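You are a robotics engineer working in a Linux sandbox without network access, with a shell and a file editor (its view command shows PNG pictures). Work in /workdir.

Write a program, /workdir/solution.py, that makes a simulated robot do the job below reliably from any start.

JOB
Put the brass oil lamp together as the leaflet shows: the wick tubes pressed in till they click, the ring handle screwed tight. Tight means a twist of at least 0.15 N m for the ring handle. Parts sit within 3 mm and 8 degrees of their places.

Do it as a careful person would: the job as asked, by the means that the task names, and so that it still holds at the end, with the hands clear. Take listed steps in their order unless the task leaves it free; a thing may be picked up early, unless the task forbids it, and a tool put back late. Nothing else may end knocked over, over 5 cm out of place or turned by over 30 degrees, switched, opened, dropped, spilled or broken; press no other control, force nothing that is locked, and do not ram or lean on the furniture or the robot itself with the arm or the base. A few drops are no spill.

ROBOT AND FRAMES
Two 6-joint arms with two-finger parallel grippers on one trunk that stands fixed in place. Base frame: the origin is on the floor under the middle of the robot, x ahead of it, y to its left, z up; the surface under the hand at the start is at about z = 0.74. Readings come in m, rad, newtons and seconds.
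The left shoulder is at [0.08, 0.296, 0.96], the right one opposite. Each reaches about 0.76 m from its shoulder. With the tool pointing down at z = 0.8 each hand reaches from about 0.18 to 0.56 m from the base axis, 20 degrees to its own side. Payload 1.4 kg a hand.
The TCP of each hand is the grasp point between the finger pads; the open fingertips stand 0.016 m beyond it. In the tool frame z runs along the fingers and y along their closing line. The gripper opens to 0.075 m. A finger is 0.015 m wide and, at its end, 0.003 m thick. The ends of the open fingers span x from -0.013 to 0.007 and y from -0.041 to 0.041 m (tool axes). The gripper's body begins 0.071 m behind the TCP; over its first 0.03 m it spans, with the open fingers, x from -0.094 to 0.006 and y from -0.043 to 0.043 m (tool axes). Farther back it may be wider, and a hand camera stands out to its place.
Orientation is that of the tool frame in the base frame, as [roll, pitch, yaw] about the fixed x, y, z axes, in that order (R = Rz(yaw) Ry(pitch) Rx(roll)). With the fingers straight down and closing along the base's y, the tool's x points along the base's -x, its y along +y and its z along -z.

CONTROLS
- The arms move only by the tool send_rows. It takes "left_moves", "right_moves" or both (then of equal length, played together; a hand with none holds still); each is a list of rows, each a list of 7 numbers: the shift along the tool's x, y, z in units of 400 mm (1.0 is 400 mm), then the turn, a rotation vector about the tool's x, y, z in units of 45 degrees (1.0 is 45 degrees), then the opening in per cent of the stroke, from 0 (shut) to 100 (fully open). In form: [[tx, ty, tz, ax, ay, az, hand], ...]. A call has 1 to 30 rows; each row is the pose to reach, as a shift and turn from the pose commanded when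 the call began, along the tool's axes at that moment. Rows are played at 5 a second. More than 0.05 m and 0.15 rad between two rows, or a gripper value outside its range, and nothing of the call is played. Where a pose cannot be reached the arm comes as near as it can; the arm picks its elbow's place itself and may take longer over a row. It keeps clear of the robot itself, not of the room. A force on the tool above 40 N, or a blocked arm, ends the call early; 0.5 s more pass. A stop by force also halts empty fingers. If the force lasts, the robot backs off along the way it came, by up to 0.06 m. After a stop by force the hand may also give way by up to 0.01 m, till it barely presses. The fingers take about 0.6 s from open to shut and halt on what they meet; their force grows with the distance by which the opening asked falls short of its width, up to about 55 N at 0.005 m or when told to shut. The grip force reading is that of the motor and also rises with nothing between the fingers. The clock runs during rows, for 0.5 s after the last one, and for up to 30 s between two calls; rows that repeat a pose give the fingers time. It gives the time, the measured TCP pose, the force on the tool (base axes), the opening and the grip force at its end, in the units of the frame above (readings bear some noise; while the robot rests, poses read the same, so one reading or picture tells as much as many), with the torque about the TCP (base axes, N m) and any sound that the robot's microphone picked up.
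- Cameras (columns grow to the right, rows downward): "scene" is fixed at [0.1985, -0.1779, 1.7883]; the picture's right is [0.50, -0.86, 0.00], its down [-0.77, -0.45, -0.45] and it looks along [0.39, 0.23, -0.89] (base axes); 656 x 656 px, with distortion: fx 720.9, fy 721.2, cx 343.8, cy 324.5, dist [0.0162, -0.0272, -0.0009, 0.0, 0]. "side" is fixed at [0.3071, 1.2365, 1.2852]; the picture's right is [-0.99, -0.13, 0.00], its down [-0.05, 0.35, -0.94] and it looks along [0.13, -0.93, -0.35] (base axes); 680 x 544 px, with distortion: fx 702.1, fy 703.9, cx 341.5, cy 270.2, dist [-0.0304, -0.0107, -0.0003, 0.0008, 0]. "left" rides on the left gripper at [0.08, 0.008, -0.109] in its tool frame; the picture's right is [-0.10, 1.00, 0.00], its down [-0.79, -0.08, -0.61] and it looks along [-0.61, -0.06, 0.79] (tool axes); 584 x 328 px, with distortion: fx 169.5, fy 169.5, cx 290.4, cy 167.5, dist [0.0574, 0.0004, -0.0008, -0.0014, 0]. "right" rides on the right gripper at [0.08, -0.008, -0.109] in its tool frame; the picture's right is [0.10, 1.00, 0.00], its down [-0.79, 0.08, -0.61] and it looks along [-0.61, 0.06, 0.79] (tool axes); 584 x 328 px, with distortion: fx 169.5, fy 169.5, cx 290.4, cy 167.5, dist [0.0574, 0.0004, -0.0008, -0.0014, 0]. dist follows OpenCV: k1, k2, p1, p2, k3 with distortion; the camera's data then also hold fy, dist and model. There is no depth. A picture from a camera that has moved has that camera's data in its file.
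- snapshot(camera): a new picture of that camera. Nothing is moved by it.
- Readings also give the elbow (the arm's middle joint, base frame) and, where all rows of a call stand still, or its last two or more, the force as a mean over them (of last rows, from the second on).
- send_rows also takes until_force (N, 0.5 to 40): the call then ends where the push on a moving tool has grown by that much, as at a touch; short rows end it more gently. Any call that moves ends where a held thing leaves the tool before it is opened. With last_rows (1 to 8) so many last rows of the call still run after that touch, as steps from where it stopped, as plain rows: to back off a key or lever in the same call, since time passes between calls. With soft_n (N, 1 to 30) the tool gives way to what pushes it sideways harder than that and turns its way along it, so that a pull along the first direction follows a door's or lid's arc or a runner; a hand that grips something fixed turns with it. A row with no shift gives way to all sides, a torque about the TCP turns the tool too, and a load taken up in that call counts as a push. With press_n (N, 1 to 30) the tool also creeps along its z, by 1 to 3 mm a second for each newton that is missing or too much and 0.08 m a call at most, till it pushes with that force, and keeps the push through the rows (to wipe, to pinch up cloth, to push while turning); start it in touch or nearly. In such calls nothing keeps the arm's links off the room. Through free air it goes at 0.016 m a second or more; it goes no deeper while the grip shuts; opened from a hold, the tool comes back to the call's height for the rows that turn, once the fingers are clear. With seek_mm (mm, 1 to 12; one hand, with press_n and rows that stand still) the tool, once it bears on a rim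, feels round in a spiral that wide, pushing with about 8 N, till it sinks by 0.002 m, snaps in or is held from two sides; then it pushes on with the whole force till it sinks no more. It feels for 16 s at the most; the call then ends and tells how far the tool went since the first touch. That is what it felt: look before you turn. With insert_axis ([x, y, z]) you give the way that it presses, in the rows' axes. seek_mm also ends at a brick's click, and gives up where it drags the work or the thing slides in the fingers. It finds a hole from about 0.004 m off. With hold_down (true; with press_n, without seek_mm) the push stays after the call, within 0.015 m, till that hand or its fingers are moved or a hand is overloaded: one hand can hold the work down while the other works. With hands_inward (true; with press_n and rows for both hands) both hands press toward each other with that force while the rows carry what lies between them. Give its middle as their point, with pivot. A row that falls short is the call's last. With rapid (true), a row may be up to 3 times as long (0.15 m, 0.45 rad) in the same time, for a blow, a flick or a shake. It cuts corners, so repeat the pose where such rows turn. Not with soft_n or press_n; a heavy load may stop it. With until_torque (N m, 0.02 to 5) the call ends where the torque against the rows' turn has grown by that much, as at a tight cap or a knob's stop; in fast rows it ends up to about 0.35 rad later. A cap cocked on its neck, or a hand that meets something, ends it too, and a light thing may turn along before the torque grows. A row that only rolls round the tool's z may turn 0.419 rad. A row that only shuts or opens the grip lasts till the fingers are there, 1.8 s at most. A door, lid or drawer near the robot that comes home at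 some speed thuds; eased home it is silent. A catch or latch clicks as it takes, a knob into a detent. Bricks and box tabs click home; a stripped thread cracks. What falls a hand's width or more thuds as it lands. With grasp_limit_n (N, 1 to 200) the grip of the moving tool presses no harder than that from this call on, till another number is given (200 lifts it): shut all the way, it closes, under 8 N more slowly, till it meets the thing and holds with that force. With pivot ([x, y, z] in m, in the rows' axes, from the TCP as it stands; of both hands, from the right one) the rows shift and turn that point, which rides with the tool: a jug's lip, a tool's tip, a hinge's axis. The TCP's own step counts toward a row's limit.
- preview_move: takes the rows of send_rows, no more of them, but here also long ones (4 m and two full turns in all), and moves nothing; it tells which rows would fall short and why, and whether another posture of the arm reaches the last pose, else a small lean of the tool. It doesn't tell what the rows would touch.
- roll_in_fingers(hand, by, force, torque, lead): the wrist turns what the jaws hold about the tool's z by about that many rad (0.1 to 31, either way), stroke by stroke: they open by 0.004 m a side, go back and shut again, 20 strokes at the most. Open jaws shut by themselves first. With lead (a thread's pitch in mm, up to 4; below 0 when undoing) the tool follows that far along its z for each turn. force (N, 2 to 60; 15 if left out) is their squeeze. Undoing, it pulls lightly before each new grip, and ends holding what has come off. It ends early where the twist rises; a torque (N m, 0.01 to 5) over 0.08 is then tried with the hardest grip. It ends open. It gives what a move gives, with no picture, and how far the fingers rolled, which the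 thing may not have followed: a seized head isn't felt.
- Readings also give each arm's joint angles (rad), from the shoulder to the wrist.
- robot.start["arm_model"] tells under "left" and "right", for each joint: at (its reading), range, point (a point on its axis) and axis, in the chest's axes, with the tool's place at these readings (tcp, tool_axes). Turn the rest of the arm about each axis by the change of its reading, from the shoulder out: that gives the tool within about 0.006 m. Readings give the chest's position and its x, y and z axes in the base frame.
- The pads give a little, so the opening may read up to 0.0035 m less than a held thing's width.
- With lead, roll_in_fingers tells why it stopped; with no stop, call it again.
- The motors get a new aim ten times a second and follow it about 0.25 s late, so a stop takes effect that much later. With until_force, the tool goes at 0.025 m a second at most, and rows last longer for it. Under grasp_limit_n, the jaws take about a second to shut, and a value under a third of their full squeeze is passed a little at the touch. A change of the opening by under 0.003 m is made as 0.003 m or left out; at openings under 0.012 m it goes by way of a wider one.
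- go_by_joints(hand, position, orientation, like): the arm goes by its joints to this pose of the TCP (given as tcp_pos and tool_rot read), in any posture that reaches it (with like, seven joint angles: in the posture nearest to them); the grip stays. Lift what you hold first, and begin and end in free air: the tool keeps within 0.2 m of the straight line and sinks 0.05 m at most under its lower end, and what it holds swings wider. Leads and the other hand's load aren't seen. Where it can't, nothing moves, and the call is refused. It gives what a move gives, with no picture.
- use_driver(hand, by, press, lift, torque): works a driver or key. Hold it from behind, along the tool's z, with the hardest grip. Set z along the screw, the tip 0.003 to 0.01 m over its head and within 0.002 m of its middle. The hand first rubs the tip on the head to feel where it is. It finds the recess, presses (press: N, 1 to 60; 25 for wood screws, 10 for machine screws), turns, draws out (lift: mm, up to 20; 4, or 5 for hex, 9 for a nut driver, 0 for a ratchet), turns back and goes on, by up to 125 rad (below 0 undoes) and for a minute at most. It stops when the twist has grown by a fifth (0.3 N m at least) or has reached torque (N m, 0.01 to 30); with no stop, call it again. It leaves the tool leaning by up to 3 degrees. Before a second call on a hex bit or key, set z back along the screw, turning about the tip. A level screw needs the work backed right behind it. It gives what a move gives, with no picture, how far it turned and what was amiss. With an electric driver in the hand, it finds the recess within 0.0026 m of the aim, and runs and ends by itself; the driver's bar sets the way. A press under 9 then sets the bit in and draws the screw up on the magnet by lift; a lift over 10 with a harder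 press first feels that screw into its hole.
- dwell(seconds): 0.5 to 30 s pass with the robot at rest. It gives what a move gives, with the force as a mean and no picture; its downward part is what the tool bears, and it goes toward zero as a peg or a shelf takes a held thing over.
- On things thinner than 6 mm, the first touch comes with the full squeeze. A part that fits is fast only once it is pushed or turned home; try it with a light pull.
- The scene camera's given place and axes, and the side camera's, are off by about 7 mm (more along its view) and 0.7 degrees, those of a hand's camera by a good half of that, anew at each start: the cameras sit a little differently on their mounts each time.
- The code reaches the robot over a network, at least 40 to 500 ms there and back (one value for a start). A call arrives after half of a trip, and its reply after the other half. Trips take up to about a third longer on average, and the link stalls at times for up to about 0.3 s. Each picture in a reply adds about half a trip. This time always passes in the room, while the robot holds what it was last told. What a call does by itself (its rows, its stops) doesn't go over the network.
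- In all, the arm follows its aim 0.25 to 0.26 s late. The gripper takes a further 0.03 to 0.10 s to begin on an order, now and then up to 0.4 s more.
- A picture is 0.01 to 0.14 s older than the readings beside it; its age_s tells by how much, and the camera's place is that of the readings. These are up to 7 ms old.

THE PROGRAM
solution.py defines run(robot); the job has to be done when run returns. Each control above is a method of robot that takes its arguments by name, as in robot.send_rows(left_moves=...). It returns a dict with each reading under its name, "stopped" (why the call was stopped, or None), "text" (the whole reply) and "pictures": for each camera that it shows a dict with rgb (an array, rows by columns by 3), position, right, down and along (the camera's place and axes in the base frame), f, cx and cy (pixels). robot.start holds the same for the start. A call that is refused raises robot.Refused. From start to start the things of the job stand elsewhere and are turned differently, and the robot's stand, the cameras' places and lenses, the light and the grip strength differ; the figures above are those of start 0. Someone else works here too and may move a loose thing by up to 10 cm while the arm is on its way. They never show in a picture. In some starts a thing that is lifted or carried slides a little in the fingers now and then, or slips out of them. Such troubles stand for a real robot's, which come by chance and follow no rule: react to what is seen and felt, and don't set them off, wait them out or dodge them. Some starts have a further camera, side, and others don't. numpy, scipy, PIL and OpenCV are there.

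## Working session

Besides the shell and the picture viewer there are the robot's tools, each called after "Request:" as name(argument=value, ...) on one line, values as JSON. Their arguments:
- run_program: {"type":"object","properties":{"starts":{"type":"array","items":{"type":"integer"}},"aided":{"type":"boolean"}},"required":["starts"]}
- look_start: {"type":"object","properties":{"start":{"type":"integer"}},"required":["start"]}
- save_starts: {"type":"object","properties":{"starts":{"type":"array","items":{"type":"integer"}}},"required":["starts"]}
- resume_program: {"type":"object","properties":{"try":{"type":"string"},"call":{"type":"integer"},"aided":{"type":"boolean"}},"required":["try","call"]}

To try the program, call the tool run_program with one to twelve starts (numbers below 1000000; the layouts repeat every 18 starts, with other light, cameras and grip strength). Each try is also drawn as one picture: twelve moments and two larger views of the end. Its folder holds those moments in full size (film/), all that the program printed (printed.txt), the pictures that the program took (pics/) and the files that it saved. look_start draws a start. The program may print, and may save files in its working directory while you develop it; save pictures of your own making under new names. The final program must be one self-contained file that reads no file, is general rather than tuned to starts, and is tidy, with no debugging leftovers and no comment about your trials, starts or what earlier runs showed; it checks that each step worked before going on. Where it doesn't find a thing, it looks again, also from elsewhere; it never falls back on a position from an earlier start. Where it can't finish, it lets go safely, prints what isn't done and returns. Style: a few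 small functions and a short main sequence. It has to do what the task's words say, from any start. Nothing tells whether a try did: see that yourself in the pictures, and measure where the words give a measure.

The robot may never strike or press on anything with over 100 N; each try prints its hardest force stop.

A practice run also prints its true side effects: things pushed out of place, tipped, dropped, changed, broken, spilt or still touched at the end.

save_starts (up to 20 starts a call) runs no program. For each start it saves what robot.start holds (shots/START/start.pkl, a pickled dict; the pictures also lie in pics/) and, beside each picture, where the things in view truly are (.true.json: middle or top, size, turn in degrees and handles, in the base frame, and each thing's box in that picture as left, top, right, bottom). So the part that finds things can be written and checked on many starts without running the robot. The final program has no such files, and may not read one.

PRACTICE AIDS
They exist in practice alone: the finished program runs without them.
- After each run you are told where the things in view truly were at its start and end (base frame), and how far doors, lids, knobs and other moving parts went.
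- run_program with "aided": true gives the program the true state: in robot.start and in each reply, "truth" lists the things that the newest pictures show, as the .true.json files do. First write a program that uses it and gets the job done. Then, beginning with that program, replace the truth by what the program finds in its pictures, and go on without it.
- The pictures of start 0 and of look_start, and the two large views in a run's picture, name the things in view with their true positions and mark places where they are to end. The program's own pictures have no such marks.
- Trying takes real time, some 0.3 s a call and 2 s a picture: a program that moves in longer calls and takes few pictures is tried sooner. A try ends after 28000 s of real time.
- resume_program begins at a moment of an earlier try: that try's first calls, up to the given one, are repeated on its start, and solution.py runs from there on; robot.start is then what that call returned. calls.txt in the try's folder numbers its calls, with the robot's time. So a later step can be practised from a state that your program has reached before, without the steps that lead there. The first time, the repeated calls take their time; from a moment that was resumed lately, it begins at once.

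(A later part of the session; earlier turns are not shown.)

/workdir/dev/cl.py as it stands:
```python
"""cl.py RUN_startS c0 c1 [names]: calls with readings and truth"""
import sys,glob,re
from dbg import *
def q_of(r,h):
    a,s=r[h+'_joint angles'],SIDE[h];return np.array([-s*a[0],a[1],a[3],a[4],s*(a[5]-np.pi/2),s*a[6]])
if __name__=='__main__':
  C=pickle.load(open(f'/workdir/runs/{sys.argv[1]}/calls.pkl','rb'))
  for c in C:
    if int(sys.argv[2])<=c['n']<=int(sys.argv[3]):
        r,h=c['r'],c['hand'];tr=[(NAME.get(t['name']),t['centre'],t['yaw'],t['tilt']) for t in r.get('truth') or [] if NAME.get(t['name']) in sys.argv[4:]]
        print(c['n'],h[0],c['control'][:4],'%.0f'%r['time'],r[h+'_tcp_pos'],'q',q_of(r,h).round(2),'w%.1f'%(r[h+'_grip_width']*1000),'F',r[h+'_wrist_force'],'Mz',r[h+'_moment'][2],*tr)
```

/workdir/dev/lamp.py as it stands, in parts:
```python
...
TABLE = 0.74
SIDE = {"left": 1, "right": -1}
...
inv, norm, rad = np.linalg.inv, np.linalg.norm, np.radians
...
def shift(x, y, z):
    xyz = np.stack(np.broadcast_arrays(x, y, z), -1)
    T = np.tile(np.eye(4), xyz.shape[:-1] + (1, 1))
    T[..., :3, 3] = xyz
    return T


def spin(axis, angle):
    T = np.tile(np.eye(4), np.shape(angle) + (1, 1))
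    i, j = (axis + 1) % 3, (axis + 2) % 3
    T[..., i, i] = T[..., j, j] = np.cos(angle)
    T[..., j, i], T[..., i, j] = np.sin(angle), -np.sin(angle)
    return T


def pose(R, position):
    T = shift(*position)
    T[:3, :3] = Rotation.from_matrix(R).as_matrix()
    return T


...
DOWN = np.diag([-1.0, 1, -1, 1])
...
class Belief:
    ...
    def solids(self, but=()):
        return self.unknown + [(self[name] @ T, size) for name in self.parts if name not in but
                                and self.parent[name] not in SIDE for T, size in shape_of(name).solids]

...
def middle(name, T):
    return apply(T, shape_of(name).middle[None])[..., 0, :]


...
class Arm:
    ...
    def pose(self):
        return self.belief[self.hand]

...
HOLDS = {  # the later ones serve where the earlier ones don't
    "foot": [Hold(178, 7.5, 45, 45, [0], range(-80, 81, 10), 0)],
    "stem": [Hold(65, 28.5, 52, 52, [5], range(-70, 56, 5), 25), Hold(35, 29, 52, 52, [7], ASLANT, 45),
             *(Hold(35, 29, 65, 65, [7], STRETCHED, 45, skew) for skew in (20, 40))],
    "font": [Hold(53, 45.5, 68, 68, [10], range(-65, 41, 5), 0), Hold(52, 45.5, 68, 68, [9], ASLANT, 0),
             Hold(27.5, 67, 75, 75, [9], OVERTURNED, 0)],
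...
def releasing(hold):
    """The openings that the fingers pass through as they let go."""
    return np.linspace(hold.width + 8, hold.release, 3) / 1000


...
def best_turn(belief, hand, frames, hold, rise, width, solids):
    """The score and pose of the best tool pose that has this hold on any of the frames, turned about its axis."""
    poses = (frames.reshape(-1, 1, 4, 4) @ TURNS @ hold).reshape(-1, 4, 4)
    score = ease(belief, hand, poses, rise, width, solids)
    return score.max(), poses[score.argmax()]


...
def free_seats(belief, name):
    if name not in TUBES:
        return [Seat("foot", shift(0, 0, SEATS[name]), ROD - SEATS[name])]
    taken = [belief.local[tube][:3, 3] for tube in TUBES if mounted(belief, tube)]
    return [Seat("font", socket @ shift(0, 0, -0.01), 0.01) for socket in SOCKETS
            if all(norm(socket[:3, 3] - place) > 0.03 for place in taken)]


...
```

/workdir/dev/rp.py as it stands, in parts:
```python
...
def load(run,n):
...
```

```bash
cd /workdir/dev; sed -n 160,225p ../runs/037_start101/pics.txt | cut -c1-220; python cl.py 037_start101 176 212 tube | cut -c1-330
```

```text
> push left call 159 t 270
  CALL 163 send_rows left None heard: snap
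STEP plug tube 2 call 166 t 279 cpu 33
> fit tube 2 call 166 t 279
 > bring tube 2 call 166 t 279
  > take tube 2 call 166 t 279
   > inspect tube 2 call 166 t 279
    > viewpoint right call 167 t 283
     = [ 0.2019  1.3819  0.5947  0.2007 -0.2922  0.7512]
    pic 54 right right:93/0.98/1.0
   > survey right call 169 t 287
    = t2:1/1.05/90.0 t2:84/0.76/0.8 | tube 2(708,-254,749)
   > plan tube 2 call 169 t 287
    = right (20, 16.5, 34, 34) 0 take [ 0.698 -0.255  0.756] z [ 0.64  0.07 -0.77] cpu 0.4
    pic 55 right right:196/0.97/1.7 board:236/0.96/3.0 t2:53/0.74/2.6
   miss [-1.6 -0.2  2.7] [0. 0. 0. 0. 0. 0.]
    pic 56 right right:197/0.96/1.7 board:238/0.60/2.0 t2:49/0.67/3.9
   miss [0.4 0.5 3.5] [-1.  3. -3. -5.  6.  3.]
    pic 57 right right:197/0.97/1.4 board:239/0.92/4.4 t2:49/0.76/1.3
   > lift right tube 2 call 176 t 301
     pic 58 right board:221/0.97/0.9 t2:29/0.55/2.1
  = put [0.239 0.109 0.909] [ 0.69 -0.1  -0.72]
 > watch right call 179 t 312
  > viewpoint left call 179 t 312
   = None
 > enter tube 2 call 179 t 312
   pic 59 right board:76/0.92/2.3 foot:58/0.98/2.0 font:148/0.86/0.9 t1:16/0.94/0.8 cover:32/0.94/0.6 ring:83/0.48/0.4 t3:28/0.61/0.6
   pic 60 left left:91/0.98/0.8 board:53/0.92/1.1 foot:161/0.62/1.2 font:105/0.90/1.1 stem:42/0.95/0.6 ring:114/0.52/1.2 cover:18/1.00/0.6
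   miss [-1.   0.4 -1.2] [0. 0. 0. 0. 0. 0.]
   miss [-0.2 -0.   0.6] [-3. -8.  8. -7.  2. 10.]
   pic 61 right board:69/0.96/2.2 foot:74/0.96/1.6 font:177/0.94/1.1 t1:20/1.00/1.2 cover:37/0.92/0.4 ring:58/0.48/0.4 t3:30/0.70/0.2
   pic 62 left left:91/0.98/0.7 board:54/0.91/0.1 foot:161/0.58/0.6 font:104/0.90/0.6 stem:43/0.93/0.6 ring:115/0.48/0.8 cover:17/1.00/0.7
   miss [ 0.2 -0.7 -0.7] [-3. -4.  3. -1.  1.  6.]
   pic 63 right board:63/1.00/0.2 foot:82/0.98/0.7 font:180/0.97/0.8 t1:22/0.95/0.7 cover:37/0.89/0.4 ring:50/0.38/0.7 t3:30/0.70/0.3
   pic 64 left left:91/0.98/0.7 board:55/0.91/0.1 foot:161/0.61/0.6 font:104/0.88/0.7 stem:42/0.95/0.5 ring:115/0.47/1.1 cover:17/0.94/0.4
   miss [ 0.1 -1.2 -1.5] [-2. -4.  3. -2.  0.  6.]
   miss [-0.1  0.1  0.4] [-2. -4.  0. -0. -1.  7.]
   pic 65 right board:65/0.98/0.5 foot:83/1.00/0.8 font:179/0.96/0.6 t1:21/0.95/0.5 cover:36/0.97/0.3 ring:55/0.40/0.8 t3:30/0.63/0.3
   pic 66 left left:91/0.98/0.7 board:55/0.91/0.1 foot:161/0.60/0.5 font:103/0.90/0.5 stem:42/0.95/0.4 ring:115/0.47/1.0 cover:17/1.00/0.5
   pic 67 left left:91/0.98/0.7 board:54/0.94/0.2 foot:161/0.59/0.5 font:102/0.83/4.3 stem:43/0.95/0.5 ring:116/0.47/0.9 cover:17/1.00/0.4
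   entered [ 0.1597 -1.9945  7.6987] 0.01
 > lower right tube 2 call 194 t 335
 > let_go right tube 2 font call 195 t 337
   CALL 200 send_rows right None heard: thud
  pic 68 right right:157/0.93/1.1 board:90/0.96/2.1 foot:50/1.00/2.8 font:140/0.51/2.5 t1:15/0.00/0.6 cover:31/0.94/0.6 ring:97/0.59/0.3 t3:28/0.64/0.6
  pic 69 left left:91/0.98/0.6 board:54/0.93/0.2 foot:161/0.63/0.6 font:103/0.81/4.0 stem:40/1.00/0.5 ring:115/0.40/1.1 cover:17/1.00/0.6
   seated [-0.  0.  0.]
 pic 70 left left:56/0.96/0.5 board:26/0.92/1.0 foot:107/0.94/2.8 font:134/0.91/2.5 ring:50/0.46/0.2
   miss [-0.6 -0.2 -1.7] [0. 0. 0. 0. 0. 0.]
 pic 71 left left:62/1.00/0.6 board:27/0.89/0.3 foot:120/0.92/2.0 font:145/0.91/0.5 ring:54/0.33/0.6
   miss [-0.2  0.4  0.1] [ 3. -5. -1.  2. -2. -1.]
> push left call 210 t 363
> clear_hands call 215 t 370
> overview call 216 t 373
  pic 72 scene board:177/0.86/1.7 foot:97/0.99/0.5 font:98/0.83/1.9 ring:114/0.70/0.6 cover:58/0.95/0.2 t3:30/0.73/0.3
 > survey scene call 217 t 373
  = t2:1/0.00/0.0 | leaflet(809,112,874) foot(311,98,837) board(594,-170,749) font(311,99,874) ring(567,-92,759) cover(385,-10,752) stem(310,98,810) tube 1(331,42,901) tube 3(386,-110,749)
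  pic 73 left left:91/0.98/0.6 board:61/0.93/1.4 foot:156/0.59/0.9 font:112/0.90/0.8 stem:40/0.97/1.0 ring:130/0.47/1.2 cover:20/1.00/0.3
  pic 74 right right:196/0.99/0.8 board:115/0.97/0.6 ring:56/0.57/1.1 cover:94/0.90/1.6 t3:33/0.91/0.7
  pic 75 left left:54/1.00/0.4 foot:77/1.00/1.0 font:104/0.86/1.2 t3:17/0.76/0.8
 > survey left call 221 t 379
  = t2:1/0.00/0.0 | leaflet(809,112,874) foot(311,98,837) board(594,-170,749) font(310,99,874) ring(567,-93,760) cover(385,-11,752) stem(310,98,810) tube 1(331,42,901) tube 3(386,-110,749)
  pic 76 right right:146/0.97/0.7 board:123/0.98/1.1 foot:49/1.00/2.7 font:64/0.94/2.2 ring:57/0.58/1.2 cover:38/0.66/1.2 t3:22/0.27/0.1
 > survey right call 224 t 386
  = t2:1/0.00/0.0 | leaflet(809,112,874) foot(311,98,837) board(595,-170,749) font(311,99,874) ring(568,-92,760) cover(385,-11,752) stem(311,98,810) tube 1(331,42,901) tube 3(386,-110,749)
  pic 77 left left:91/0.98/0.4 board:109/0.83/1.0 foot:120/1.00/2.0 font:228/0.93/2.0 t1:21/0.86/0.8 ring:81/0.46/0.5 cover:15/0.93/0.7
176 r send 301 [0.7041, -0.2529, 0.767] q [ 0.04  1.25  0.86  0.27  0.09 -0.04] w16.3 F [-4.8, -0.4, 1.7] Mz 0.0 ('tube', [0.391, -0.107, 0.749], 74.0, 90) ('tube', [0.339, 0.045, 0.899], -60.0, 0) ('tube', [0.706, -0.251, 0.749], -90.0, 90)
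177 r send 304 [0.7037, -0.2531, 0.812] q [ 0.04  1.18  0.81  0.4   0.09 -0.04] w16.3 F [0.6, -0.2, -1.8] Mz 0.01 ('tube', [0.391, -0.107, 0.749], 74.0, 90) ('tube', [0.339, 0.045, 0.899], -60.0, 0) ('tube', [0.704, -0.251, 0.792], -66.0, 90)
179 r send 312 [0.2352, 0.1094, 0.946] q [ 1.49  0.66  1.35  1.13 -0.71  1.41] w16.3 F [0.8, -2.2, -0.7] Mz 0.03 ('tube', [0.391, -0.107, 0.749], 74.0, 90) ('tube', [0.339, 0.045, 0.899], -60.0, 0) ('tube', [0.253, 0.109, 0.946], 171.0, 5)
182 r send 319 [0.233, 0.109, 0.9187] q [ 1.49  0.7   1.4   1.06 -0.71  1.4 ] w16.3 F [0.6, 0.7, 0.1] Mz -0.01 ('tube', [0.391, -0.107, 0.749], 74.0, 90) ('tube', [0.339, 0.045, 0.899], -60.0, 0) ('tube', [0.252, 0.108, 0.919], 171.0, 5)
183 r send 322 [0.234, 0.1087, 0.9207] q [ 1.49  0.68  1.42  1.04 -0.71  1.42] w16.3 F [0.0, -0.6, 0.5] Mz 0.01 ('tube', [0.391, -0.107, 0.749], 74.0, 90) ('tube', [0.339, 0.045, 0.899], -60.0, 0) ('tube', [0.253, 0.107, 0.921], 172.0, 5)
186 r send 326 [0.2336, 0.1084, 0.9146] q [ 1.49  0.69  1.43  1.02 -0.7   1.42] w16.3 F [1.1, 0.3, 0.7] Mz 0.02 ('tube', [0.391, -0.107, 0.749], 74.0, 90) ('tube', [0.339, 0.045, 0.899], -60.0, 0) ('tube', [0.253, 0.107, 0.915], 172.0, 5)
189 r send 330 [0.2336, 0.1079, 0.9139] q [ 1.49  0.69  1.44  1.02 -0.7   1.41] w16.3 F [0.2, -4.4, 0.2] Mz 0.04 ('tube', [0.391, -0.107, 0.749], 74.0, 90) ('tube', [0.339, 0.045, 0.899], -60.0, 0) ('tube', [0.253, 0.107, 0.914], 172.0, 5)
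190 r send 332 [0.2334, 0.109, 0.9158] q [ 1.49  0.69  1.44  1.02 -0.71  1.42] w16.3 F [0.0, 0.4, 0.3] Mz -0.03 ('tube', [0.391, -0.107, 0.749], 74.0, 90) ('tube', [0.339, 0.045, 0.899], -60.0, 0) ('tube', [0.252, 0.108, 0.916], 172.0, 5)
193 r send 335 [0.2335, 0.1109, 0.9082] q [ 1.5   0.7   1.46  0.97 -0.72  1.42] w16.3 F [-0.6, -0.9, 3.9] Mz 0.0 ('tube', [0.391, -0.107, 0.749], 74.0, 90) ('tube', [0.336, 0.044, 0.9], -62.0, 1) ('tube', [0.252, 0.11, 0.909], 172.0, 5)
195 r send 337 [0.2343, 0.1113, 0.9078] q [ 1.5   0.7   1.46  0.96 -0.73  1.42] w16.3 F [-0.9, -0.6, 4.9] Mz -0.02 ('tube', [0.391, -0.107, 0.749], 74.0, 90) ('tube', [0.336, 0.044, 0.9], -63.0, 1) ('tube', [0.252, 0.111, 0.909], 172.0, 4)
196 r go_b 338 [0.2346, 0.1112, 0.9094] q [ 1.5   0.7   1.46  0.97 -0.74  1.42] w16.3 F [0.1, 0.2, -0.4] Mz -0.03 ('tube', [0.391, -0.107, 0.749], 74.0, 90) ('tube', [0.336, 0.044, 0.9], -63.0, 1) ('tube', [0.252, 0.11, 0.909], 172.0, 4)
197 r go_b 339 [0.2345, 0.1112, 0.9093] q [ 1.5   0.7   1.46  0.97 -0.74  1.42] w16.3 F [0.0, 0.8, 1.2] Mz 0.01 ('tube', [0.391, -0.107, 0.749], 74.0, 90) ('tube', [0.336, 0.044, 0.9], -63.0, 1) ('tube', [0.252, 0.11, 0.909], 172.0, 4)
198 r go_b 340 [0.2345, 0.1111, 0.9095] q [ 1.5   0.7   1.46  0.97 -0.74  1.42] w16.3 F [-0.1, -0.6, 0.4] Mz 0.01 ('tube', [0.391, -0.107, 0.749], 74.0, 90) ('tube', [0.336, 0.043, 0.9], -63.0, 1) ('tube', [0.252, 0.11, 0.909], 172.0, 4)
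199 r send 341 [0.2345, 0.1111, 0.9095] q [ 1.5   0.7   1.46  0.97 -0.74  1.42] w34.6 F [-0.3, 0.7, 0.0] Mz 0.03 ('tube', [0.391, -0.107, 0.749], 74.0, 90) ('tube', [0.337, 0.043, 0.899], -63.0, 0) ('tube', [0.018, 0.095, 0.272], -106.0, 51)
200 r send 343 [0.2356, 0.1095, 0.9487] q [ 1.5   0.65  1.38  1.1  -0.74  1.42] w34.6 F [0.2, 0.0, -1.2] Mz -0.02 ('tube', [0.391, -0.107, 0.749], 74.0, 90) ('tube', [0.337, 0.043, 0.899], -63.0, 0) ('tube', [-0.077, 0.49, 0.009], -162.0, 90)
203 r send 351 [0.3031, -0.4182, 1.0133] q [-0.27  0.08  1.63  1.37 -0.21  0.34] w34.6 F [2.3, -0.1, 0.8] Mz 0.05 ('tube', [0.391, -0.107, 0.749], 74.0, 90) ('tube', [0.337, 0.043, 0.899], -63.0, 0) ('tube', [-0.077, 0.49, 0.009], -162.0, 90)
204 r send 352 [0.2419, -0.4415, 0.9986] q [-0.63  0.01  1.74  1.39 -0.01  0.14] w34.6 F [0.9, -0.9, 0.4] Mz 0.01 ('tube', [0.391, -0.107, 0.749], 74.0, 90) ('tube', [0.337, 0.043, 0.899], -63.0, 0) ('tube', [-0.077, 0.49, 0.009], -162.0, 90)
205 l send 356 [0.2521, 0.1052, 0.9654] q [-0.77 -0.01  1.88  1.07 -0.03  0.03] w0.0 F [-0.7, 0.3, -0.6] Mz 0.01 ('tube', [0.391, -0.107, 0.749], 74.0, 90) ('tube', [0.337, 0.043, 0.899], -63.0, 0) ('tube', [-0.077, 0.49, 0.009], -162.0, 90)
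207 l send 359 [0.2513, 0.1045, 0.9382] q [-0.77  0.    1.97  0.97 -0.04 -0.01] w0.0 F [0.4, 0.0, 1.3] Mz 0.0 ('tube', [0.391, -0.107, 0.749], 74.0, 90) ('tube', [0.337, 0.043, 0.899], -63.0, 0) ('tube', [-0.077, 0.49, 0.009], -162.0, 90)
209 l send 362 [0.2522, 0.1051, 0.9397] q [-0.77 -0.    1.97  0.97 -0.05 -0.02] w0.0 F [-0.6, 0.5, 1.4] Mz -0.03 ('tube', [0.391, -0.107, 0.749], 74.0, 90) ('tube', [0.337, 0.043, 0.899], -63.0, 0) ('tube', [-0.077, 0.49, 0.009], -162.0, 90)
210 l send 363 [0.2518, 0.1048, 0.9326] q [-0.77  0.    2.    0.94 -0.05 -0.02] w0.0 F [0.6, 0.0, 0.5] Mz -0.06 ('tube', [0.391, -0.107, 0.749], 74.0, 90) ('tube', [0.337, 0.043, 0.899], -63.0, 0) ('tube', [-0.077, 0.49, 0.009], -162.0, 90)
211 l send 365 [0.2494, 0.1078, 0.9259] q [-0.77  0.02  2.01  0.94 -0.05 -0.02] w0.0 F [0.0, -1.3, 1.2] Mz -0.01 ('tube', [0.391, -0.107, 0.749], 74.0, 90) ('tube', [0.337, 0.043, 0.899], -63.0, 0) ('tube', [-0.077, 0.49, 0.009], -162.0, 90)
212 l send 366 [0.2473, 0.1106, 0.9214] q [-0.77  0.02  2.02  0.94 -0.04 -0.02] w0.0 F [-0.2, -0.7, 0.7] Mz -0.05 ('tube', [0.391, -0.107, 0.749], 74.0, 90) ('tube', [0.337, 0.043, 0.899], -63.0, 0) ('tube', [-0.077, 0.49, 0.009], -162.0, 90)
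```

```bash
cd /workdir/runs; grep -h "entered.* 0.01$" 03[4-7]_*/pics.txt | sed 's/[][]/ /g' | awk '{printf "%.1f,%.1f,%.1f  ", $2,$3,$4} END{print ""}' | fold -w 200; grep -c "" /dev/null; echo; for d in 03[4-7]_*; do awk -v d=$d '/> watch/{w=1} w&&/= None/{n++; w=0} w&&/= \[/{w=0} END{if(n)printf "%s:%d ", d,n}' $d/pics.txt; done
```

```text
-0.1,0.1,0.3  -0.1,0.8,1.1  -1.2,1.4,-0.1  -0.4,0.4,7.7  -0.2,-0.4,1.3  -1.1,-1.9,1.7  0.8,-0.4,0.5  0.5,-0.5,0.8  0.3,-0.4,0.1  0.5,0.2,1.0  -0.2,0.7,2.1  -0.1,-4.9,12.1  -0.3,-3.8,12.5  -1.1,-5.0,14
.2  1.4,-1.8,2.0  -0.2,-1.0,0.6  -1.7,0.9,0.4  0.8,0.8,0.2  0.5,-0.8,0.9  -0.6,0.5,1.1  1.3,0.7,0.7  -0.6,-0.1,-0.1  -0.7,1.6,1.3  -0.7,-1.4,0.8  -0.0,0.0,0.2  0.4,-0.5,-0.5  0.3,0.1,1.4  -0.4,-0.7,0.
4  0.7,0.0,-0.8  -0.4,0.4,0.5  -0.6,0.2,0.8  1.1,0.4,2.0  0.0,-0.7,1.1  -0.2,0.8,0.2  -0.1,-0.5,1.9  -0.1,-0.2,-0.5  -1.1,0.7,0.4  0.4,-1.0,0.5  1.5,1.7,1.4  0.1,2.5,6.6  -1.0,-1.8,1.5  -0.7,0.1,0.2  
0.1,1.1,4.4  -0.6,-0.0,1.2  1.2,-1.8,3.0  -0.0,0.6,1.8  0.2,-0.5,-0.5  0.2,-0.8,1.2  0.2,-0.4,0.9  -1.3,1.1,2.9  0.3,-1.7,1.5  -0.8,-0.6,0.7  1.2,1.1,1.3  0.6,-1.1,1.1  0.4,0.5,0.4  -0.3,-1.5,1.2  1.1
,0.2,2.2  -1.3,-0.1,1.1  0.2,-2.0,7.7  -0.0,-0.3,-0.5  -0.4,0.8,0.8  -0.4,-1.6,0.9  0.4,-1.3,0.8  -1.4,0.8,1.0  0.5,1.3,0.4  -1.1,0.0,1.6  -0.8,-1.1,1.0  -1.2,0.5,6.4  -0.3,-1.3,1.7  -0.4,1.2,1.5  0.4
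,-0.6,-0.2  -0.4,0.6,0.4  0.7,-0.8,2.5  0.3,0.7,0.4  -0.0,1.6,0.6  -0.3,-0.2,-0.1  -0.3,2.7,2.0  0.2,-0.4,0.4  -0.5,0.2,0.3  -0.2,-1.2,1.2  0.8,0.0,1.0  -0.8,0.8,1.7  -1.5,-0.5,10.1  0.1,-0.1,0.6  0.8
,-0.0,-0.5  -1.6,-0.1,0.6  0.1,1.5,2.5  
0

034_start11:1 037_start101:1 awk: fatal: cannot open file `035_start16/pics.txt' for reading: No such file or directory
awk: fatal: cannot open file `035_start17/pics.txt' for reading: No such file or directory
```

```bash
cd /workdir/dev; grep -n "STEP\|TROUBLE\|CALL" ../runs/037_start103/pics.txt | cut -c1-160 | head -40; grep -n -A75 "STEP plug tube 3" ../runs/037_start103/pics.txt | grep -v " pic \|miss" | cut -c1-200
```

```text
1:STEP begin stem call 0 t 0 cpu 0
67:STEP fit font call 80 t 135 cpu 15
106:STEP plug tube 1 call 114 t 201 cpu 22
176:  CALL 182 send_rows left None heard: snap
177:STEP plug tube 2 call 185 t 346 cpu 36
217:  CALL 224 send_rows left None heard: snap
218:STEP plug tube 3 call 227 t 426 cpu 42
309:  TROUBLE no hold brings the tube 3 to its place call 305
356: TROUBLE no clear way for the right arm call 338
411: TROUBLE no clear way for the right arm call 380
440:   TROUBLE the tube 3 is not where it should be call 399
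545:  TROUBLE no hold brings the tube 3 to its place call 485
598: TROUBLE no clear way for the right arm call 521
659: TROUBLE no clear way for the right arm call 566
660:STEP clear_hands call 566 t 1024 cpu 108
218:STEP plug tube 3 call 227 t 426 cpu 42
219-> fit tube 3 call 227 t 426
220- > bring tube 3 call 227 t 426
221-  > take tube 3 call 227 t 426
222-   > inspect tube 3 call 227 t 426
223-    > viewpoint right call 228 t 429
224-     = [0.7114 0.6361 1.8047 0.4619 0.4625 0.2174]
226-   > survey right call 230 t 434
227-    = t3:1/1.09/90.0 t3:75/0.87/0.2 | tube 3(293,-49,749)
228-   > plan tube 3 call 230 t 434
229-    = right (20, 16.5, 34, 34) 0 take [ 0.295 -0.051  0.76 ] z [ 0.  0. -1.] cpu 0.5
233-   > lift right tube 3 call 235 t 445
235-  > set_aside right tube 3 call 237 t 448
236-   > choose_aside right tube 3 call 237 t 448
237-    = [ 0.3009 -0.0328  0.7591]
238-   > set_down right tube 3 call 237 t 448
241-    > let_go right tube 3 call 241 t 456
243-  > take tube 3 call 247 t 462
244-   > inspect tube 3 call 247 t 462
245-    > viewpoint right call 247 t 462
246-     = [ 0.4032  0.7857  2.0167 -0.3228  1.0402 -0.7318]
248-   > survey right call 250 t 472
249-    = t3:1/1.14/90.0 t3:97/0.95/0.1 | tube 3(299,-32,749)
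250-   > plan tube 3 call 250 t 472
251-    = right (20, 16.5, 34, 34) 0 take [ 0.3   -0.035  0.76 ] z [ 0. -0. -1.] cpu 0.5
255-   > lift right tube 3 call 255 t 485
257-  > set_aside right tube 3 call 257 t 488
258-   > choose_aside right tube 3 call 257 t 488
259-    = [ 0.2983 -0.0356  0.7591]
260-   > set_down right tube 3 call 257 t 488
263-    > let_go right tube 3 call 261 t 495
265-  > take tube 3 call 267 t 501
266-   > inspect tube 3 call 267 t 501
267-    > viewpoint right call 267 t 501
268-     = [0.7596 0.5323 2.0234 0.1132 0.4943 0.95  ]
270-   > survey right call 269 t 505
271-    = t3:1/1.02/90.0 t3:79/0.71/0.3 | tube 3(297,-31,749)
272-   > plan tube 3 call 269 t 505
273-    = right (20, 16.5, 34, 34) 0 take [ 0.298 -0.034  0.76 ] z [ 0. -0. -1.] cpu 0.5
277-   > lift right tube 3 call 274 t 515
279-  > set_aside right tube 3 call 276 t 518
280-   > choose_aside right tube 3 call 276 t 518
281-    = [ 0.2963 -0.0351  0.7593]
282-   > set_down right tube 3 call 276 t 518
285-    > let_go right tube 3 call 280 t 525
287-  > take tube 3 call 286 t 531
288-   > inspect tube 3 call 286 t 531
289-    > viewpoint right call 286 t 531
290-     = [0.6823 0.7098 1.7578 0.5749 0.8522 0.4566]
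292-   > survey right call 288 t 536
293-    = t3:1/1.09/90.0 t3:89/0.83/0.1 | tube 3(296,-31,749)
```

```bash
cd /workdir/runs; for dep in 0.159 0.089 0.033 0.003; do echo $dep; cat 03[467]_*/pics.txt | grep "entered" | sed 's/[][]/ /g' | awk -v d=$dep '($5-d)^2<1e-8{printf "%.1f/%.1f ", sqrt($2^2+$3^2),$4-d*1000} END{print ""}' | fold -w 200; done; cat ../tmp/s2.py; grep -h -A1 choose_spot 03[467]_*/pics.txt | grep = | awk '{printf "%s ", $0}' | sed 's/  */ /g; s/0.74 *//g' | fold -w 200
```

```text
0.159
0.9/-9.2 0.8/-8.5 0.3/-11.2 0.2/-11.1 0.4/-11.4 0.4/-10.9 0.8/-13.0 0.8/-12.2 0.9/-11.4 1.9/-11.9 0.6/-12.6 0.3/-11.5 0.8/-11.5 1.0/-13.8 0.7/-12.8 0.7/-11.8 0.5/-12.3 0.4/-9.6 0.9/-11.5 1.0/-12.7 0.5
/-12.0 0.4/-10.7 1.1/-11.9 0.8/-12.2 0.1/-12.0 0.6/-10.9 0.9/-7.7 0.4/-13.0 0.8/-10.0 1.1/-12.7 
0.089
0.7/-9.6 1.5/-10.8 0.5/-11.7 0.6/-12.8 0.4/-11.1 0.9/-12.0 0.3/-10.0 0.5/-10.4 0.7/-11.7 0.8/-11.2 1.3/-12.6 1.0/-11.6 0.8/-12.1 0.9/-10.7 0.9/-11.0 0.4/-11.4 0.5/-11.0 0.5/-12.7 1.3/-10.3 0.3/-11.8 0
.1/-12.5 1.0/-13.2 0.9/-12.0 1.6/-13.0 0.5/-12.3 0.3/-11.0 1.0/-12.7 0.6/-10.9 0.9/-12.4 
0.033
0.2/-12.7 0.2/-8.9 1.6/-11.6 1.3/-11.9 0.2/-11.8 0.5/-11.7 0.6/-13.2 0.7/-11.8 1.0/-13.5 0.3/-8.7 0.3/-13.1 1.1/-12.3 0.7/-13.4 0.3/-12.7 0.5/-12.3 0.6/-9.1 0.6/-14.2 1.1/-6.2 0.5/-12.4 0.8/-9.4 1.2/-
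6.7 0.4/-12.3 0.4/-10.0 0.7/-12.3 0.9/-11.6 0.2/-13.4 
0.003
2.6/9.8 4.1/11.2 1.2/-0.7 1.2/-2.5 0.8/-3.0 1.1/-3.3 0.7/-3.9 0.4/-2.8 0.5/-3.3 0.5/-3.3 0.6/-5.1 0.8/-0.2 1.6/-0.5 1.7/-2.7 1.1/-3.0 1.3/-2.5 0.2/-3.0 1.1/-2.9 0.5/-2.8 0.5/-3.4 0.4/-3.1 0.3/-2.9 0.6
/-2.7 0.6/-3.2 1.5/-1.8 1.4/-1.4 0.9/-3.3 1.6/-3.7 0.5/-2.6 0.5/-3.3 
import sys,re;sys.path.insert(0,'/workdir/dev')
from dbg import *
for d in sorted(glob.glob('/workdir/runs/036_*')):
    out=[]
    for m in re.finditer(r'STEP (\w+) (.*?) ?call (\d+)',open(d+'/pics.txt').read()):
        st,name,c=m.groups()
        if st in('clear_hands','begin'):continue
        B=pickle.load(open(d+'/state_%03d.pkl'%int(c),'rb'))[0]
        seats=free_seats(B,name);targets=np.array([B[s.parent]@s.pose for s in seats]);rise=seats[0].depth+.03
        try:h,hold,T=plan(B,name,targets,rise)
        except Trouble as e:out.append(name+' X');continue
        tool=inv(B[name])@T
        tk=ease(B,h,T[None],HOVER,hold.opening/1000,B.solids())[0]
        s,U=best_turn(B,h,targets,tool,rise,releasing(hold),B.solids([name]))
        out.append('%s %.1f/%.1f(q5 %.1f)%s'%(name.replace('ube ',''),tk,s,B.aim(h,U)[4],'S'*bool(hold.skew)))
    print(d[-7:],' | '.join(out))
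 = [0.33 0. ] = [0.34 0.04 ] = [0.34 0.04 ] = [0.32 0.11 ] = [ 0.33 -0.07 ] = [0.32 0.09 ] = [0.33 0.02 ] = [ 0.28 -0.03 ] = [0.33 0.08 ] = [0.33 0.03 ] = [0.33 0.02 ] = [0.33 0.02 ] = [0.33 0.02 ] = 
[0.33 0.05 ] = [0.33 0.05 ] = [ 0.27 -0.02 ] = [ 0.3 -0.01 ] = [ 0.29 -0.01 ] = [0.35 0.13 ] = [0.35 0.04 ] = [0.28 0. ] = [0.28 0. ] = [0.32 0. ] = [0.34 0.04 ] = [0.31 0.1 ] = [ 0.33 -0.06 ] = [0.28
 0.15 ] = [0.33 0.02 ] = [ 0.3 -0.03 ] = [0.33 0.02 ] = [0.31 0.02 ] = [0.31 0.02 ] = [0.27 0.03 ] = [0.33 0. ] = [0.33 0.04 ] = [0.33 0.05 ] = [0.3 0.07 ] = [0.32 0.08 ] = [0.33 0.08 ] 
```

```bash
cd /workdir; cat src/0_geometry.py; cat dev/ed.py dev/dbg.py dev/final.py
```

```text
"""Put the brass oil lamp together: foot, stem, font, three wick tubes, cover, ring handle.

Outlines of the parts and fingers are matched to the pictures, and a Kalman filter turns the matches
into the places of the parts and the errors of the arms and cameras. Lengths are in metres and
angles in radians, except in the shape tables, which are in millimetres.
"""
from collections import Counter, namedtuple
from itertools import product

import cv2
import numpy as np
from scipy.spatial.transform import Rotation

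TABLE = 0.74
SIDE = {"left": 1, "right": -1}
PARTNER = {"left": "right", "right": "left"}
RNG = np.random.default_rng(0)
inv, norm, rad = np.linalg.inv, np.linalg.norm, np.radians


class Trouble(Exception):
    """A step did not work."""


# ---------------------------------------------------------------- poses and arm kinematics

def shift(x, y, z):
    xyz = np.stack(np.broadcast_arrays(x, y, z), -1)
    T = np.tile(np.eye(4), xyz.shape[:-1] + (1, 1))
    T[..., :3, 3] = xyz
    return T


def spin(axis, angle):
    T = np.tile(np.eye(4), np.shape(angle) + (1, 1))
    i, j = (axis + 1) % 3, (axis + 2) % 3
    T[..., i, i] = T[..., j, j] = np.cos(angle)
    T[..., j, i], T[..., i, j] = np.sin(angle), -np.sin(angle)
    return T


def pose(R, position):
    T = shift(*position)
    T[:3, :3] = Rotation.from_matrix(R).as_matrix()
    return T


def motion(x):
    """The pose for a shift x[:3] and a rotation vector x[3:]."""
    T = shift(*x[:3])
    T[:3, :3] = cv2.Rodrigues(np.array(x[3:], float))[0]
    return T


def gap(A, B):
    """Shift and rotation vector from A to B, in A's axes."""
    D = inv(A) @ B
    return np.r_[D[:3, 3], Rotation.from_matrix(D[:3, :3]).as_rotvec()]


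def apply(T, X):
    return X @ np.swapaxes(T[..., :3, :3], -1, -2) + T[..., None, :3, 3]


def adjoint(T):
    A = np.kron(np.eye(2), T[:3, :3])
    A[:3, 3:] = np.cross(T[:3, 3], T[:3, :3].T).T
    return A


DOWN = np.diag([-1.0, 1, -1, 1])
FLANGE = DOWN @ shift(0.044, 0, 0.1663)
AXES = (2, 1, 1, 1, 0, 2)
LINKS = (np.eye(4), shift(0.02, 0, 0), shift(0, 0, 0.264) @ spin(1, -np.pi / 2),
         shift(0.245, 0, 0.06) @ spin(1, -np.pi / 2), shift(0, 0, -0.074), np.eye(4))
LOWEST = np.array([-1.9, -1.536, 0.4, -1.536, -1.536, -2.059])
HIGHEST = np.array([1.9, 2.059, 3.054, 1.536, 1.536, 2.059])


def mount(hand):
    return shift(0.06, 0.3 * SIDE[hand], 0.96)


def chain(base, q):
    """The frames of the six joints and of the tool."""
    frames = [base]
    for k in range(6):
        frames.append(frames[-1] @ LINKS[k] @ spin(AXES[k], q[..., k]))
    return frames[1:] + [frames[-1] @ FLANGE]


def solve(base, T):
    """Joint angles for tool poses; NaN where the arm is too short."""
    W = inv(base) @ T @ inv(FLANGE)
    yaw = np.arctan2(W[..., 1, 3], W[..., 0, 3])
    M = spin(2, -yaw) @ W
    pitch = np.arctan2(M[..., 0, 2], M[..., 2, 2])
    x, z = M[..., 0, 3] - 0.02 + 0.074 * np.sin(pitch), M[..., 2, 3] + 0.074 * np.cos(pitch)
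    upper, fore = 0.264, np.hypot(0.245, 0.06)
    with np.errstate(invalid="ignore"):
        bend = np.arccos((x * x + z * z - upper ** 2 - fore ** 2) / (2 * upper * fore))
    shoulder = np.arctan2(x, z) - np.arctan2(fore * np.sin(bend), upper + fore * np.cos(bend))
    elbow = bend + np.arctan2(0.06, 0.245)
    return np.stack([yaw, shoulder, elbow, pitch + np.pi - shoulder - elbow,
                     -np.arcsin(np.clip(M[..., 1, 2], -1, 1)), np.arctan2(M[..., 1, 0], M[..., 1, 1])], -1)


def leeway(q):
    """How far the joints are from their limits."""
    return np.nan_to_num(np.minimum(q - LOWEST, HIGHEST - q).min(-1), nan=-1)


def torque(F, mass, centre):
    """The torque of a weight about each joint of the frames F."""
    return np.stack([(np.cross(centre - f[..., :3, 3], [0, 0, -9.81 * mass]) * f[..., :3, axis]).sum(-1)
                     for f, axis in zip(F, AXES)], -1)


def weight_torques(q, load):
    """The torques of the hand's own weight and of a load (mass, place in the tool's axes)."""
    F = chain(np.eye(4), q)
    own = torque(F, 0.9, F[4][..., :3, 3] + 0.05 * F[6][..., :3, 2])
    own[..., :4] += torque(F, 0.45, (F[3][..., :3, 3] + F[4][..., :3, 3]) / 2)[..., :4]
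    return own, torque(F, load[0], apply(F[6], load[1][None])[..., 0, :])


import glob
def sub(k,a,b):
    p=glob.glob(f'/workdir/src/{k}_*.py')[0];s=open(p).read()
    assert s.count(a)==1,(k,s.count(a),a[:60])
    open(p,'w').write(s.replace(a,b))
def swap(k,first,nxt,b):
    """replace from the line starting with `first` up to (not including) `nxt`"""
    p=glob.glob(f'/workdir/src/{k}_*.py')[0];s=open(p).read()
    assert s.count(first)==1,(k,s.count(first),first)
    i=s.index(first);j=s.index(nxt,i+1) if nxt else len(s)
    open(p,'w').write(s[:i]+b+s[j:])
import lamp,pickle,json,glob,cv2,numpy as np
from lamp import *
np.set_printoptions(precision=4,suppress=True,linewidth=170)
NAME={'lamp foot':'foot','lamp stem':'stem','oil font':'font','font cover':'cover','wick tube':'tube','ring handle':'ring'}
def all_truth(s):
    T={}
    for f in glob.glob(f'/workdir/shots/{s%18}/pics/*.true.json'):
        for t in json.load(open(f))['things']:T[(t['name'],tuple(t['centre']))]=t
    return [T[k] for k in sorted(T)]
def truepose(t):
    k=NAME[t['name']];R=shift(*t['centre'])@spin(2,rad(t['yaw']))
    if k=='tube':return R@spin(1,np.pi/2)@shift(0,0,-.019)
    if k=='ring':return R@spin(0,rad(t['tilt']))@shift(0,0,-.033)
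    if k=='font':R=R@spin(2,-np.pi/2)@shift(-.015,0,0)
    R[2,3]=.74;return R
def true_parts(s):
    out={};i=0
    for t in all_truth(s):
        if t['name'] in NAME:
            k=NAME[t['name']]
            if k=='tube':i+=1;k=f'tube {i}'
            out[k]=truepose(t)
    return out
def prior(k,s=4):
    k=k.split()[0]
    return {'tube':spread(.2,s,s,6,.5,.1),'ring':spread(s,2,s,5,5,5),'font':spread(s,s,.1,.1,.1,3)}.get(k,spread(s,s,.1,.1,.1,.1))
def overlay(B,cam,p,S=2,gamma=.75):
    im=cv2.resize((255*(p.data['rgb'][:,:,::-1]/255.)**gamma).astype(np.uint8),None,fx=S,fy=S,interpolation=cv2.INTER_CUBIC)
    shapes={n:shape_of(n) for n in B.parts}|{h:finger_shape(B.width[h]) for h in SIDE}
    for n in list(B.parts)+([cam] if cam in SIDE else []):
        X,u,nn,k=p.outline(shapes[n],B.relation(n,cam+' camera')[0],B.cover(cam,p,n,'leaflet'))
        if not len(u):continue
        d,ok=p.edges(u,nn,k,1.5)
        for a,o in zip(u,ok&(abs(d)<.8)):cv2.circle(im,tuple(np.round(((a+.5)*S-.5)*8).astype(int)),7 if S>1 else 4,(0,255,0) if o else (0,0,255),-1,16,3)
    return im
def brief(B):
    s=' '.join('%s:%d/%.2f/%.1f'%(n.replace('ube ',''),c,sh,z) for n,c,sh,z in B.trace if c);B.trace.clear();return s
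import glob
text=''.join(open(f).read() for f in sorted(glob.glob('/workdir/src/*.py'))).rstrip()+'\n'
open('/workdir/solution.py','w').write(''.join(l for l in text.splitlines(True) if not l.rstrip().endswith('#DEV')))
```

```bash
cd /workdir/tmp; cat > s6.py <<'E'
import sys,re;sys.path.insert(0,'/workdir/dev')
from dbg import *
B=pickle.load(open('/workdir/runs/037_start103/state_227.pkl','rb'))[0]
print({n:(middle(n,B[n])*1000).round(0) for n in B.parts})
B.parts=[n for n in B.parts if n in('foot','stem','font','tube 1','tube 2')]
hold=HOLDS['tube'][0]
print(B.local['tube 1'][:3,3],B.local['tube 2'][:3,3])
seat=free_seats(B,'tube 3')[0];a0=np.arctan2(seat.pose[1,3],seat.pose[0,3])
F=B.local['font'].copy()
for x in (0.27,0.33):
  for y in (0,0.04,0.08,0.12,0.15):
    row={h:[] for h in SIDE}
    for th in range(0,360,30):
        B.local['foot']=shift(x,y,TABLE);B.local['font']=shift(0,0,.105)@spin(2,rad(th)-a0)
        tg=B['font']@seat.pose
        for h in SIDE:
            s=max(best_turn(B,h,tg,shift(0,0,.02)@spin(1,rad(l))@DOWN@shift(.002,0,-.009),.04,releasing(hold),B.solids())[0] for l in (45,-45,60,-60,80,-80))
            row[h].append(s)
    for h in SIDE:print(x,y,h[0],' '.join('%5.1f'%s for s in row[h]))
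E
OMP_NUM_THREADS=1 python s6.py
```

```text
{'leaflet': array([734., 179., 874.]), 'board': array([ 442., -170.,  749.]), 'ring': array([ 394., -313.,  748.]), 'cover': array([436., 148., 752.]), 'tube 3': array([294., -50., 749.]), 'foot': array([280., 148., 838.]), 'stem': array([280., 148., 811.]), 'font': array([280., 149., 874.]), 'tube 1': array([233., 112., 901.]), 'tube 2': array([336., 126., 901.])}
[-0.0302  0.0521  0.036 ] [-0.03   -0.0523  0.0366]
0.27 0 l  -0.5  -0.5  -0.5  -0.5  -0.5  -0.5  -0.5  -0.5  -0.5  -0.5  -0.5  -0.5
0.27 0 r  -0.5  -0.5  -0.5  -0.5  -0.5  -0.5  -0.5  -0.5  -0.5  -0.5  -0.5  -0.5
0.27 0.04 l  -0.5  -0.5  -0.5  -0.5  -0.5  -0.5  -0.5  -0.5  -0.5  -0.5  -0.5  -0.5
0.27 0.04 r  -0.5  -0.5  -0.5  -0.5  -0.5  -0.5  -0.5  -0.5  -0.5  -0.5  -0.5  -0.5
0.27 0.08 l  -0.5  -0.5  -0.5  -0.5  -0.5  -0.5  -0.5  -0.5  -0.5  -0.5  -0.5  -0.5
0.27 0.08 r  -0.5  -0.5  -0.5  -0.5  -0.5  -0.5  -0.5  -0.5  -0.5  -0.5  -0.5  -0.5
0.27 0.12 l  -0.5  -0.5  -0.5  -0.5  -0.5  -0.5  -0.5  -0.5  -0.5  -0.5  -0.5  -0.5
0.27 0.12 r  -0.5  -0.5  -0.5  -0.5  -0.5  -0.5  -0.5  -0.5  -0.5  -0.5  -0.5  -0.5
0.27 0.15 l  -0.5  -0.5  -0.5  -0.5  -0.5  -0.5  -0.5  -0.5  -0.5  -0.5  -0.5  -0.5
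0.27 0.15 r  -0.5  -0.5  -0.5  -0.5  -0.5  -0.5  -0.5  -0.5  -0.5  -0.5  -0.5  -0.5
0.33 0 l  -0.5  -0.5  -0.5  -0.5  -0.5  -0.5  -0.5  -0.5  -0.5  -0.5  -0.5  -0.5
0.33 0 r  -0.5  -0.5  -0.5  -0.5  -0.5  -0.5  -0.5  -0.5  -0.5  -0.5  -0.5  -0.5
0.33 0.04 l  -0.5  -0.5  -0.5  -0.5  -0.5  -0.5  -0.5  -0.5  -0.5  -0.5  -0.5  -0.5
0.33 0.04 r  -0.5  -0.5  -0.5  -0.5  -0.5  -0.5  -0.5  -0.5  -0.5  -0.5  -0.5  -0.5
0.33 0.08 l  -0.5  -0.5  -0.5  -0.5  -0.5  -0.5  -0.5  -0.5  -0.5  -0.5  -0.5  -0.5
0.33 0.08 r  -0.5  -0.5  -0.5  -0.5  -0.5  -0.5  -0.5  -0.5  -0.5  -0.5  -0.5  -0.5
0.33 0.12 l  -0.5  -0.5  -0.5  -0.5  -0.5  -0.5  -0.5  -0.5  -0.5  -0.5  -0.5  -0.5
0.33 0.12 r  -0.5  -0.5  -0.5  -0.5  -0.5  -0.5  -0.5  -0.5  -0.5  -0.5  -0.5  -0.5
0.33 0.15 l  -0.5  -0.5  -0.5  -0.5  -0.5  -0.5  -0.5  -0.5  -0.5  -0.5  -0.5  -0.5
0.33 0.15 r  -0.5  -0.5  -0.5  -0.5  -0.5  -0.5  -0.5  -0.5  -0.5  -0.5  -0.5  -0.5
```

```bash
cd /workdir/tmp; sed -i "s/'%5.1f'%s/'%5.2f'%s/" s6.py; sed -i 's/for x in (0.27,0.33)/print(B.parent, B.unknown)\nfor x in (0.28,)/' s6.py; OMP_NUM_THREADS=1 python s6.py
```

```text
{'leaflet': array([734., 179., 874.]), 'board': array([ 442., -170.,  749.]), 'ring': array([ 394., -313.,  748.]), 'cover': array([436., 148., 752.]), 'tube 3': array([294., -50., 749.]), 'foot': array([280., 148., 838.]), 'stem': array([280., 148., 811.]), 'font': array([280., 149., 874.]), 'tube 1': array([233., 112., 901.]), 'tube 2': array([336., 126., 901.])}
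[-0.0302  0.0521  0.036 ] [-0.03   -0.0523  0.0366]
{'left base': None, 'left': 'left arm', 'left camera': 'left', 'right base': None, 'right': 'right arm', 'right camera': 'right', 'scene camera': None, 'leaflet': None, 'foot': None, 'board': None, 'font': 'foot', 'ring': None, 'cover': None, 'stem': 'foot', 'tube 1': 'font', 'tube 2': 'font', 'tube 3': None} []
0.28 0 l -0.50 -0.51 -0.52 -0.49 -0.51 -0.52 -0.52 -0.51 -0.51 -0.50 -0.50 -0.50
0.28 0 r -0.50 -0.49 -0.49 -0.50 -0.50 -0.51 -0.52 -0.50 -0.49 -0.50 -0.50 -0.50
0.28 0.04 l -0.51 -0.51 -0.51 -0.50 -0.50 -0.51 -0.53 -0.53 -0.51 -0.51 -0.50 -0.50
0.28 0.04 r -0.49 -0.49 -0.49 -0.50 -0.50 -0.50 -0.51 -0.49 -0.50 -0.49 -0.50 -0.50
0.28 0.08 l -0.52 -0.52 -0.50 -0.51 -0.50 -0.51 -0.54 -0.53 -0.51 -0.50 -0.50 -0.51
0.28 0.08 r -0.49 -0.49 -0.50 -0.50 -0.51 -0.51 -0.51 -0.51 -0.50 -0.50 -0.50 -0.49
0.28 0.12 l -0.51 -0.52 -0.51 -0.51 -0.50 -0.52 -0.51 -0.53 -0.51 -0.49 -0.50 -0.52
0.28 0.12 r -0.49 -0.50 -0.50 -0.51 -0.51 -0.51 -0.51 -0.51 -0.50 -0.50 -0.49 -0.49
0.28 0.15 l -0.52 -0.51 -0.52 -0.52 -0.51 -0.52 -0.53 -0.52 -0.50 -0.49 -0.49 -0.50
0.28 0.15 r -0.50 -0.50 -0.50 -0.51 -0.52 -0.51 -0.51 -0.51 -0.50 -0.50 -0.49 -0.49
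```

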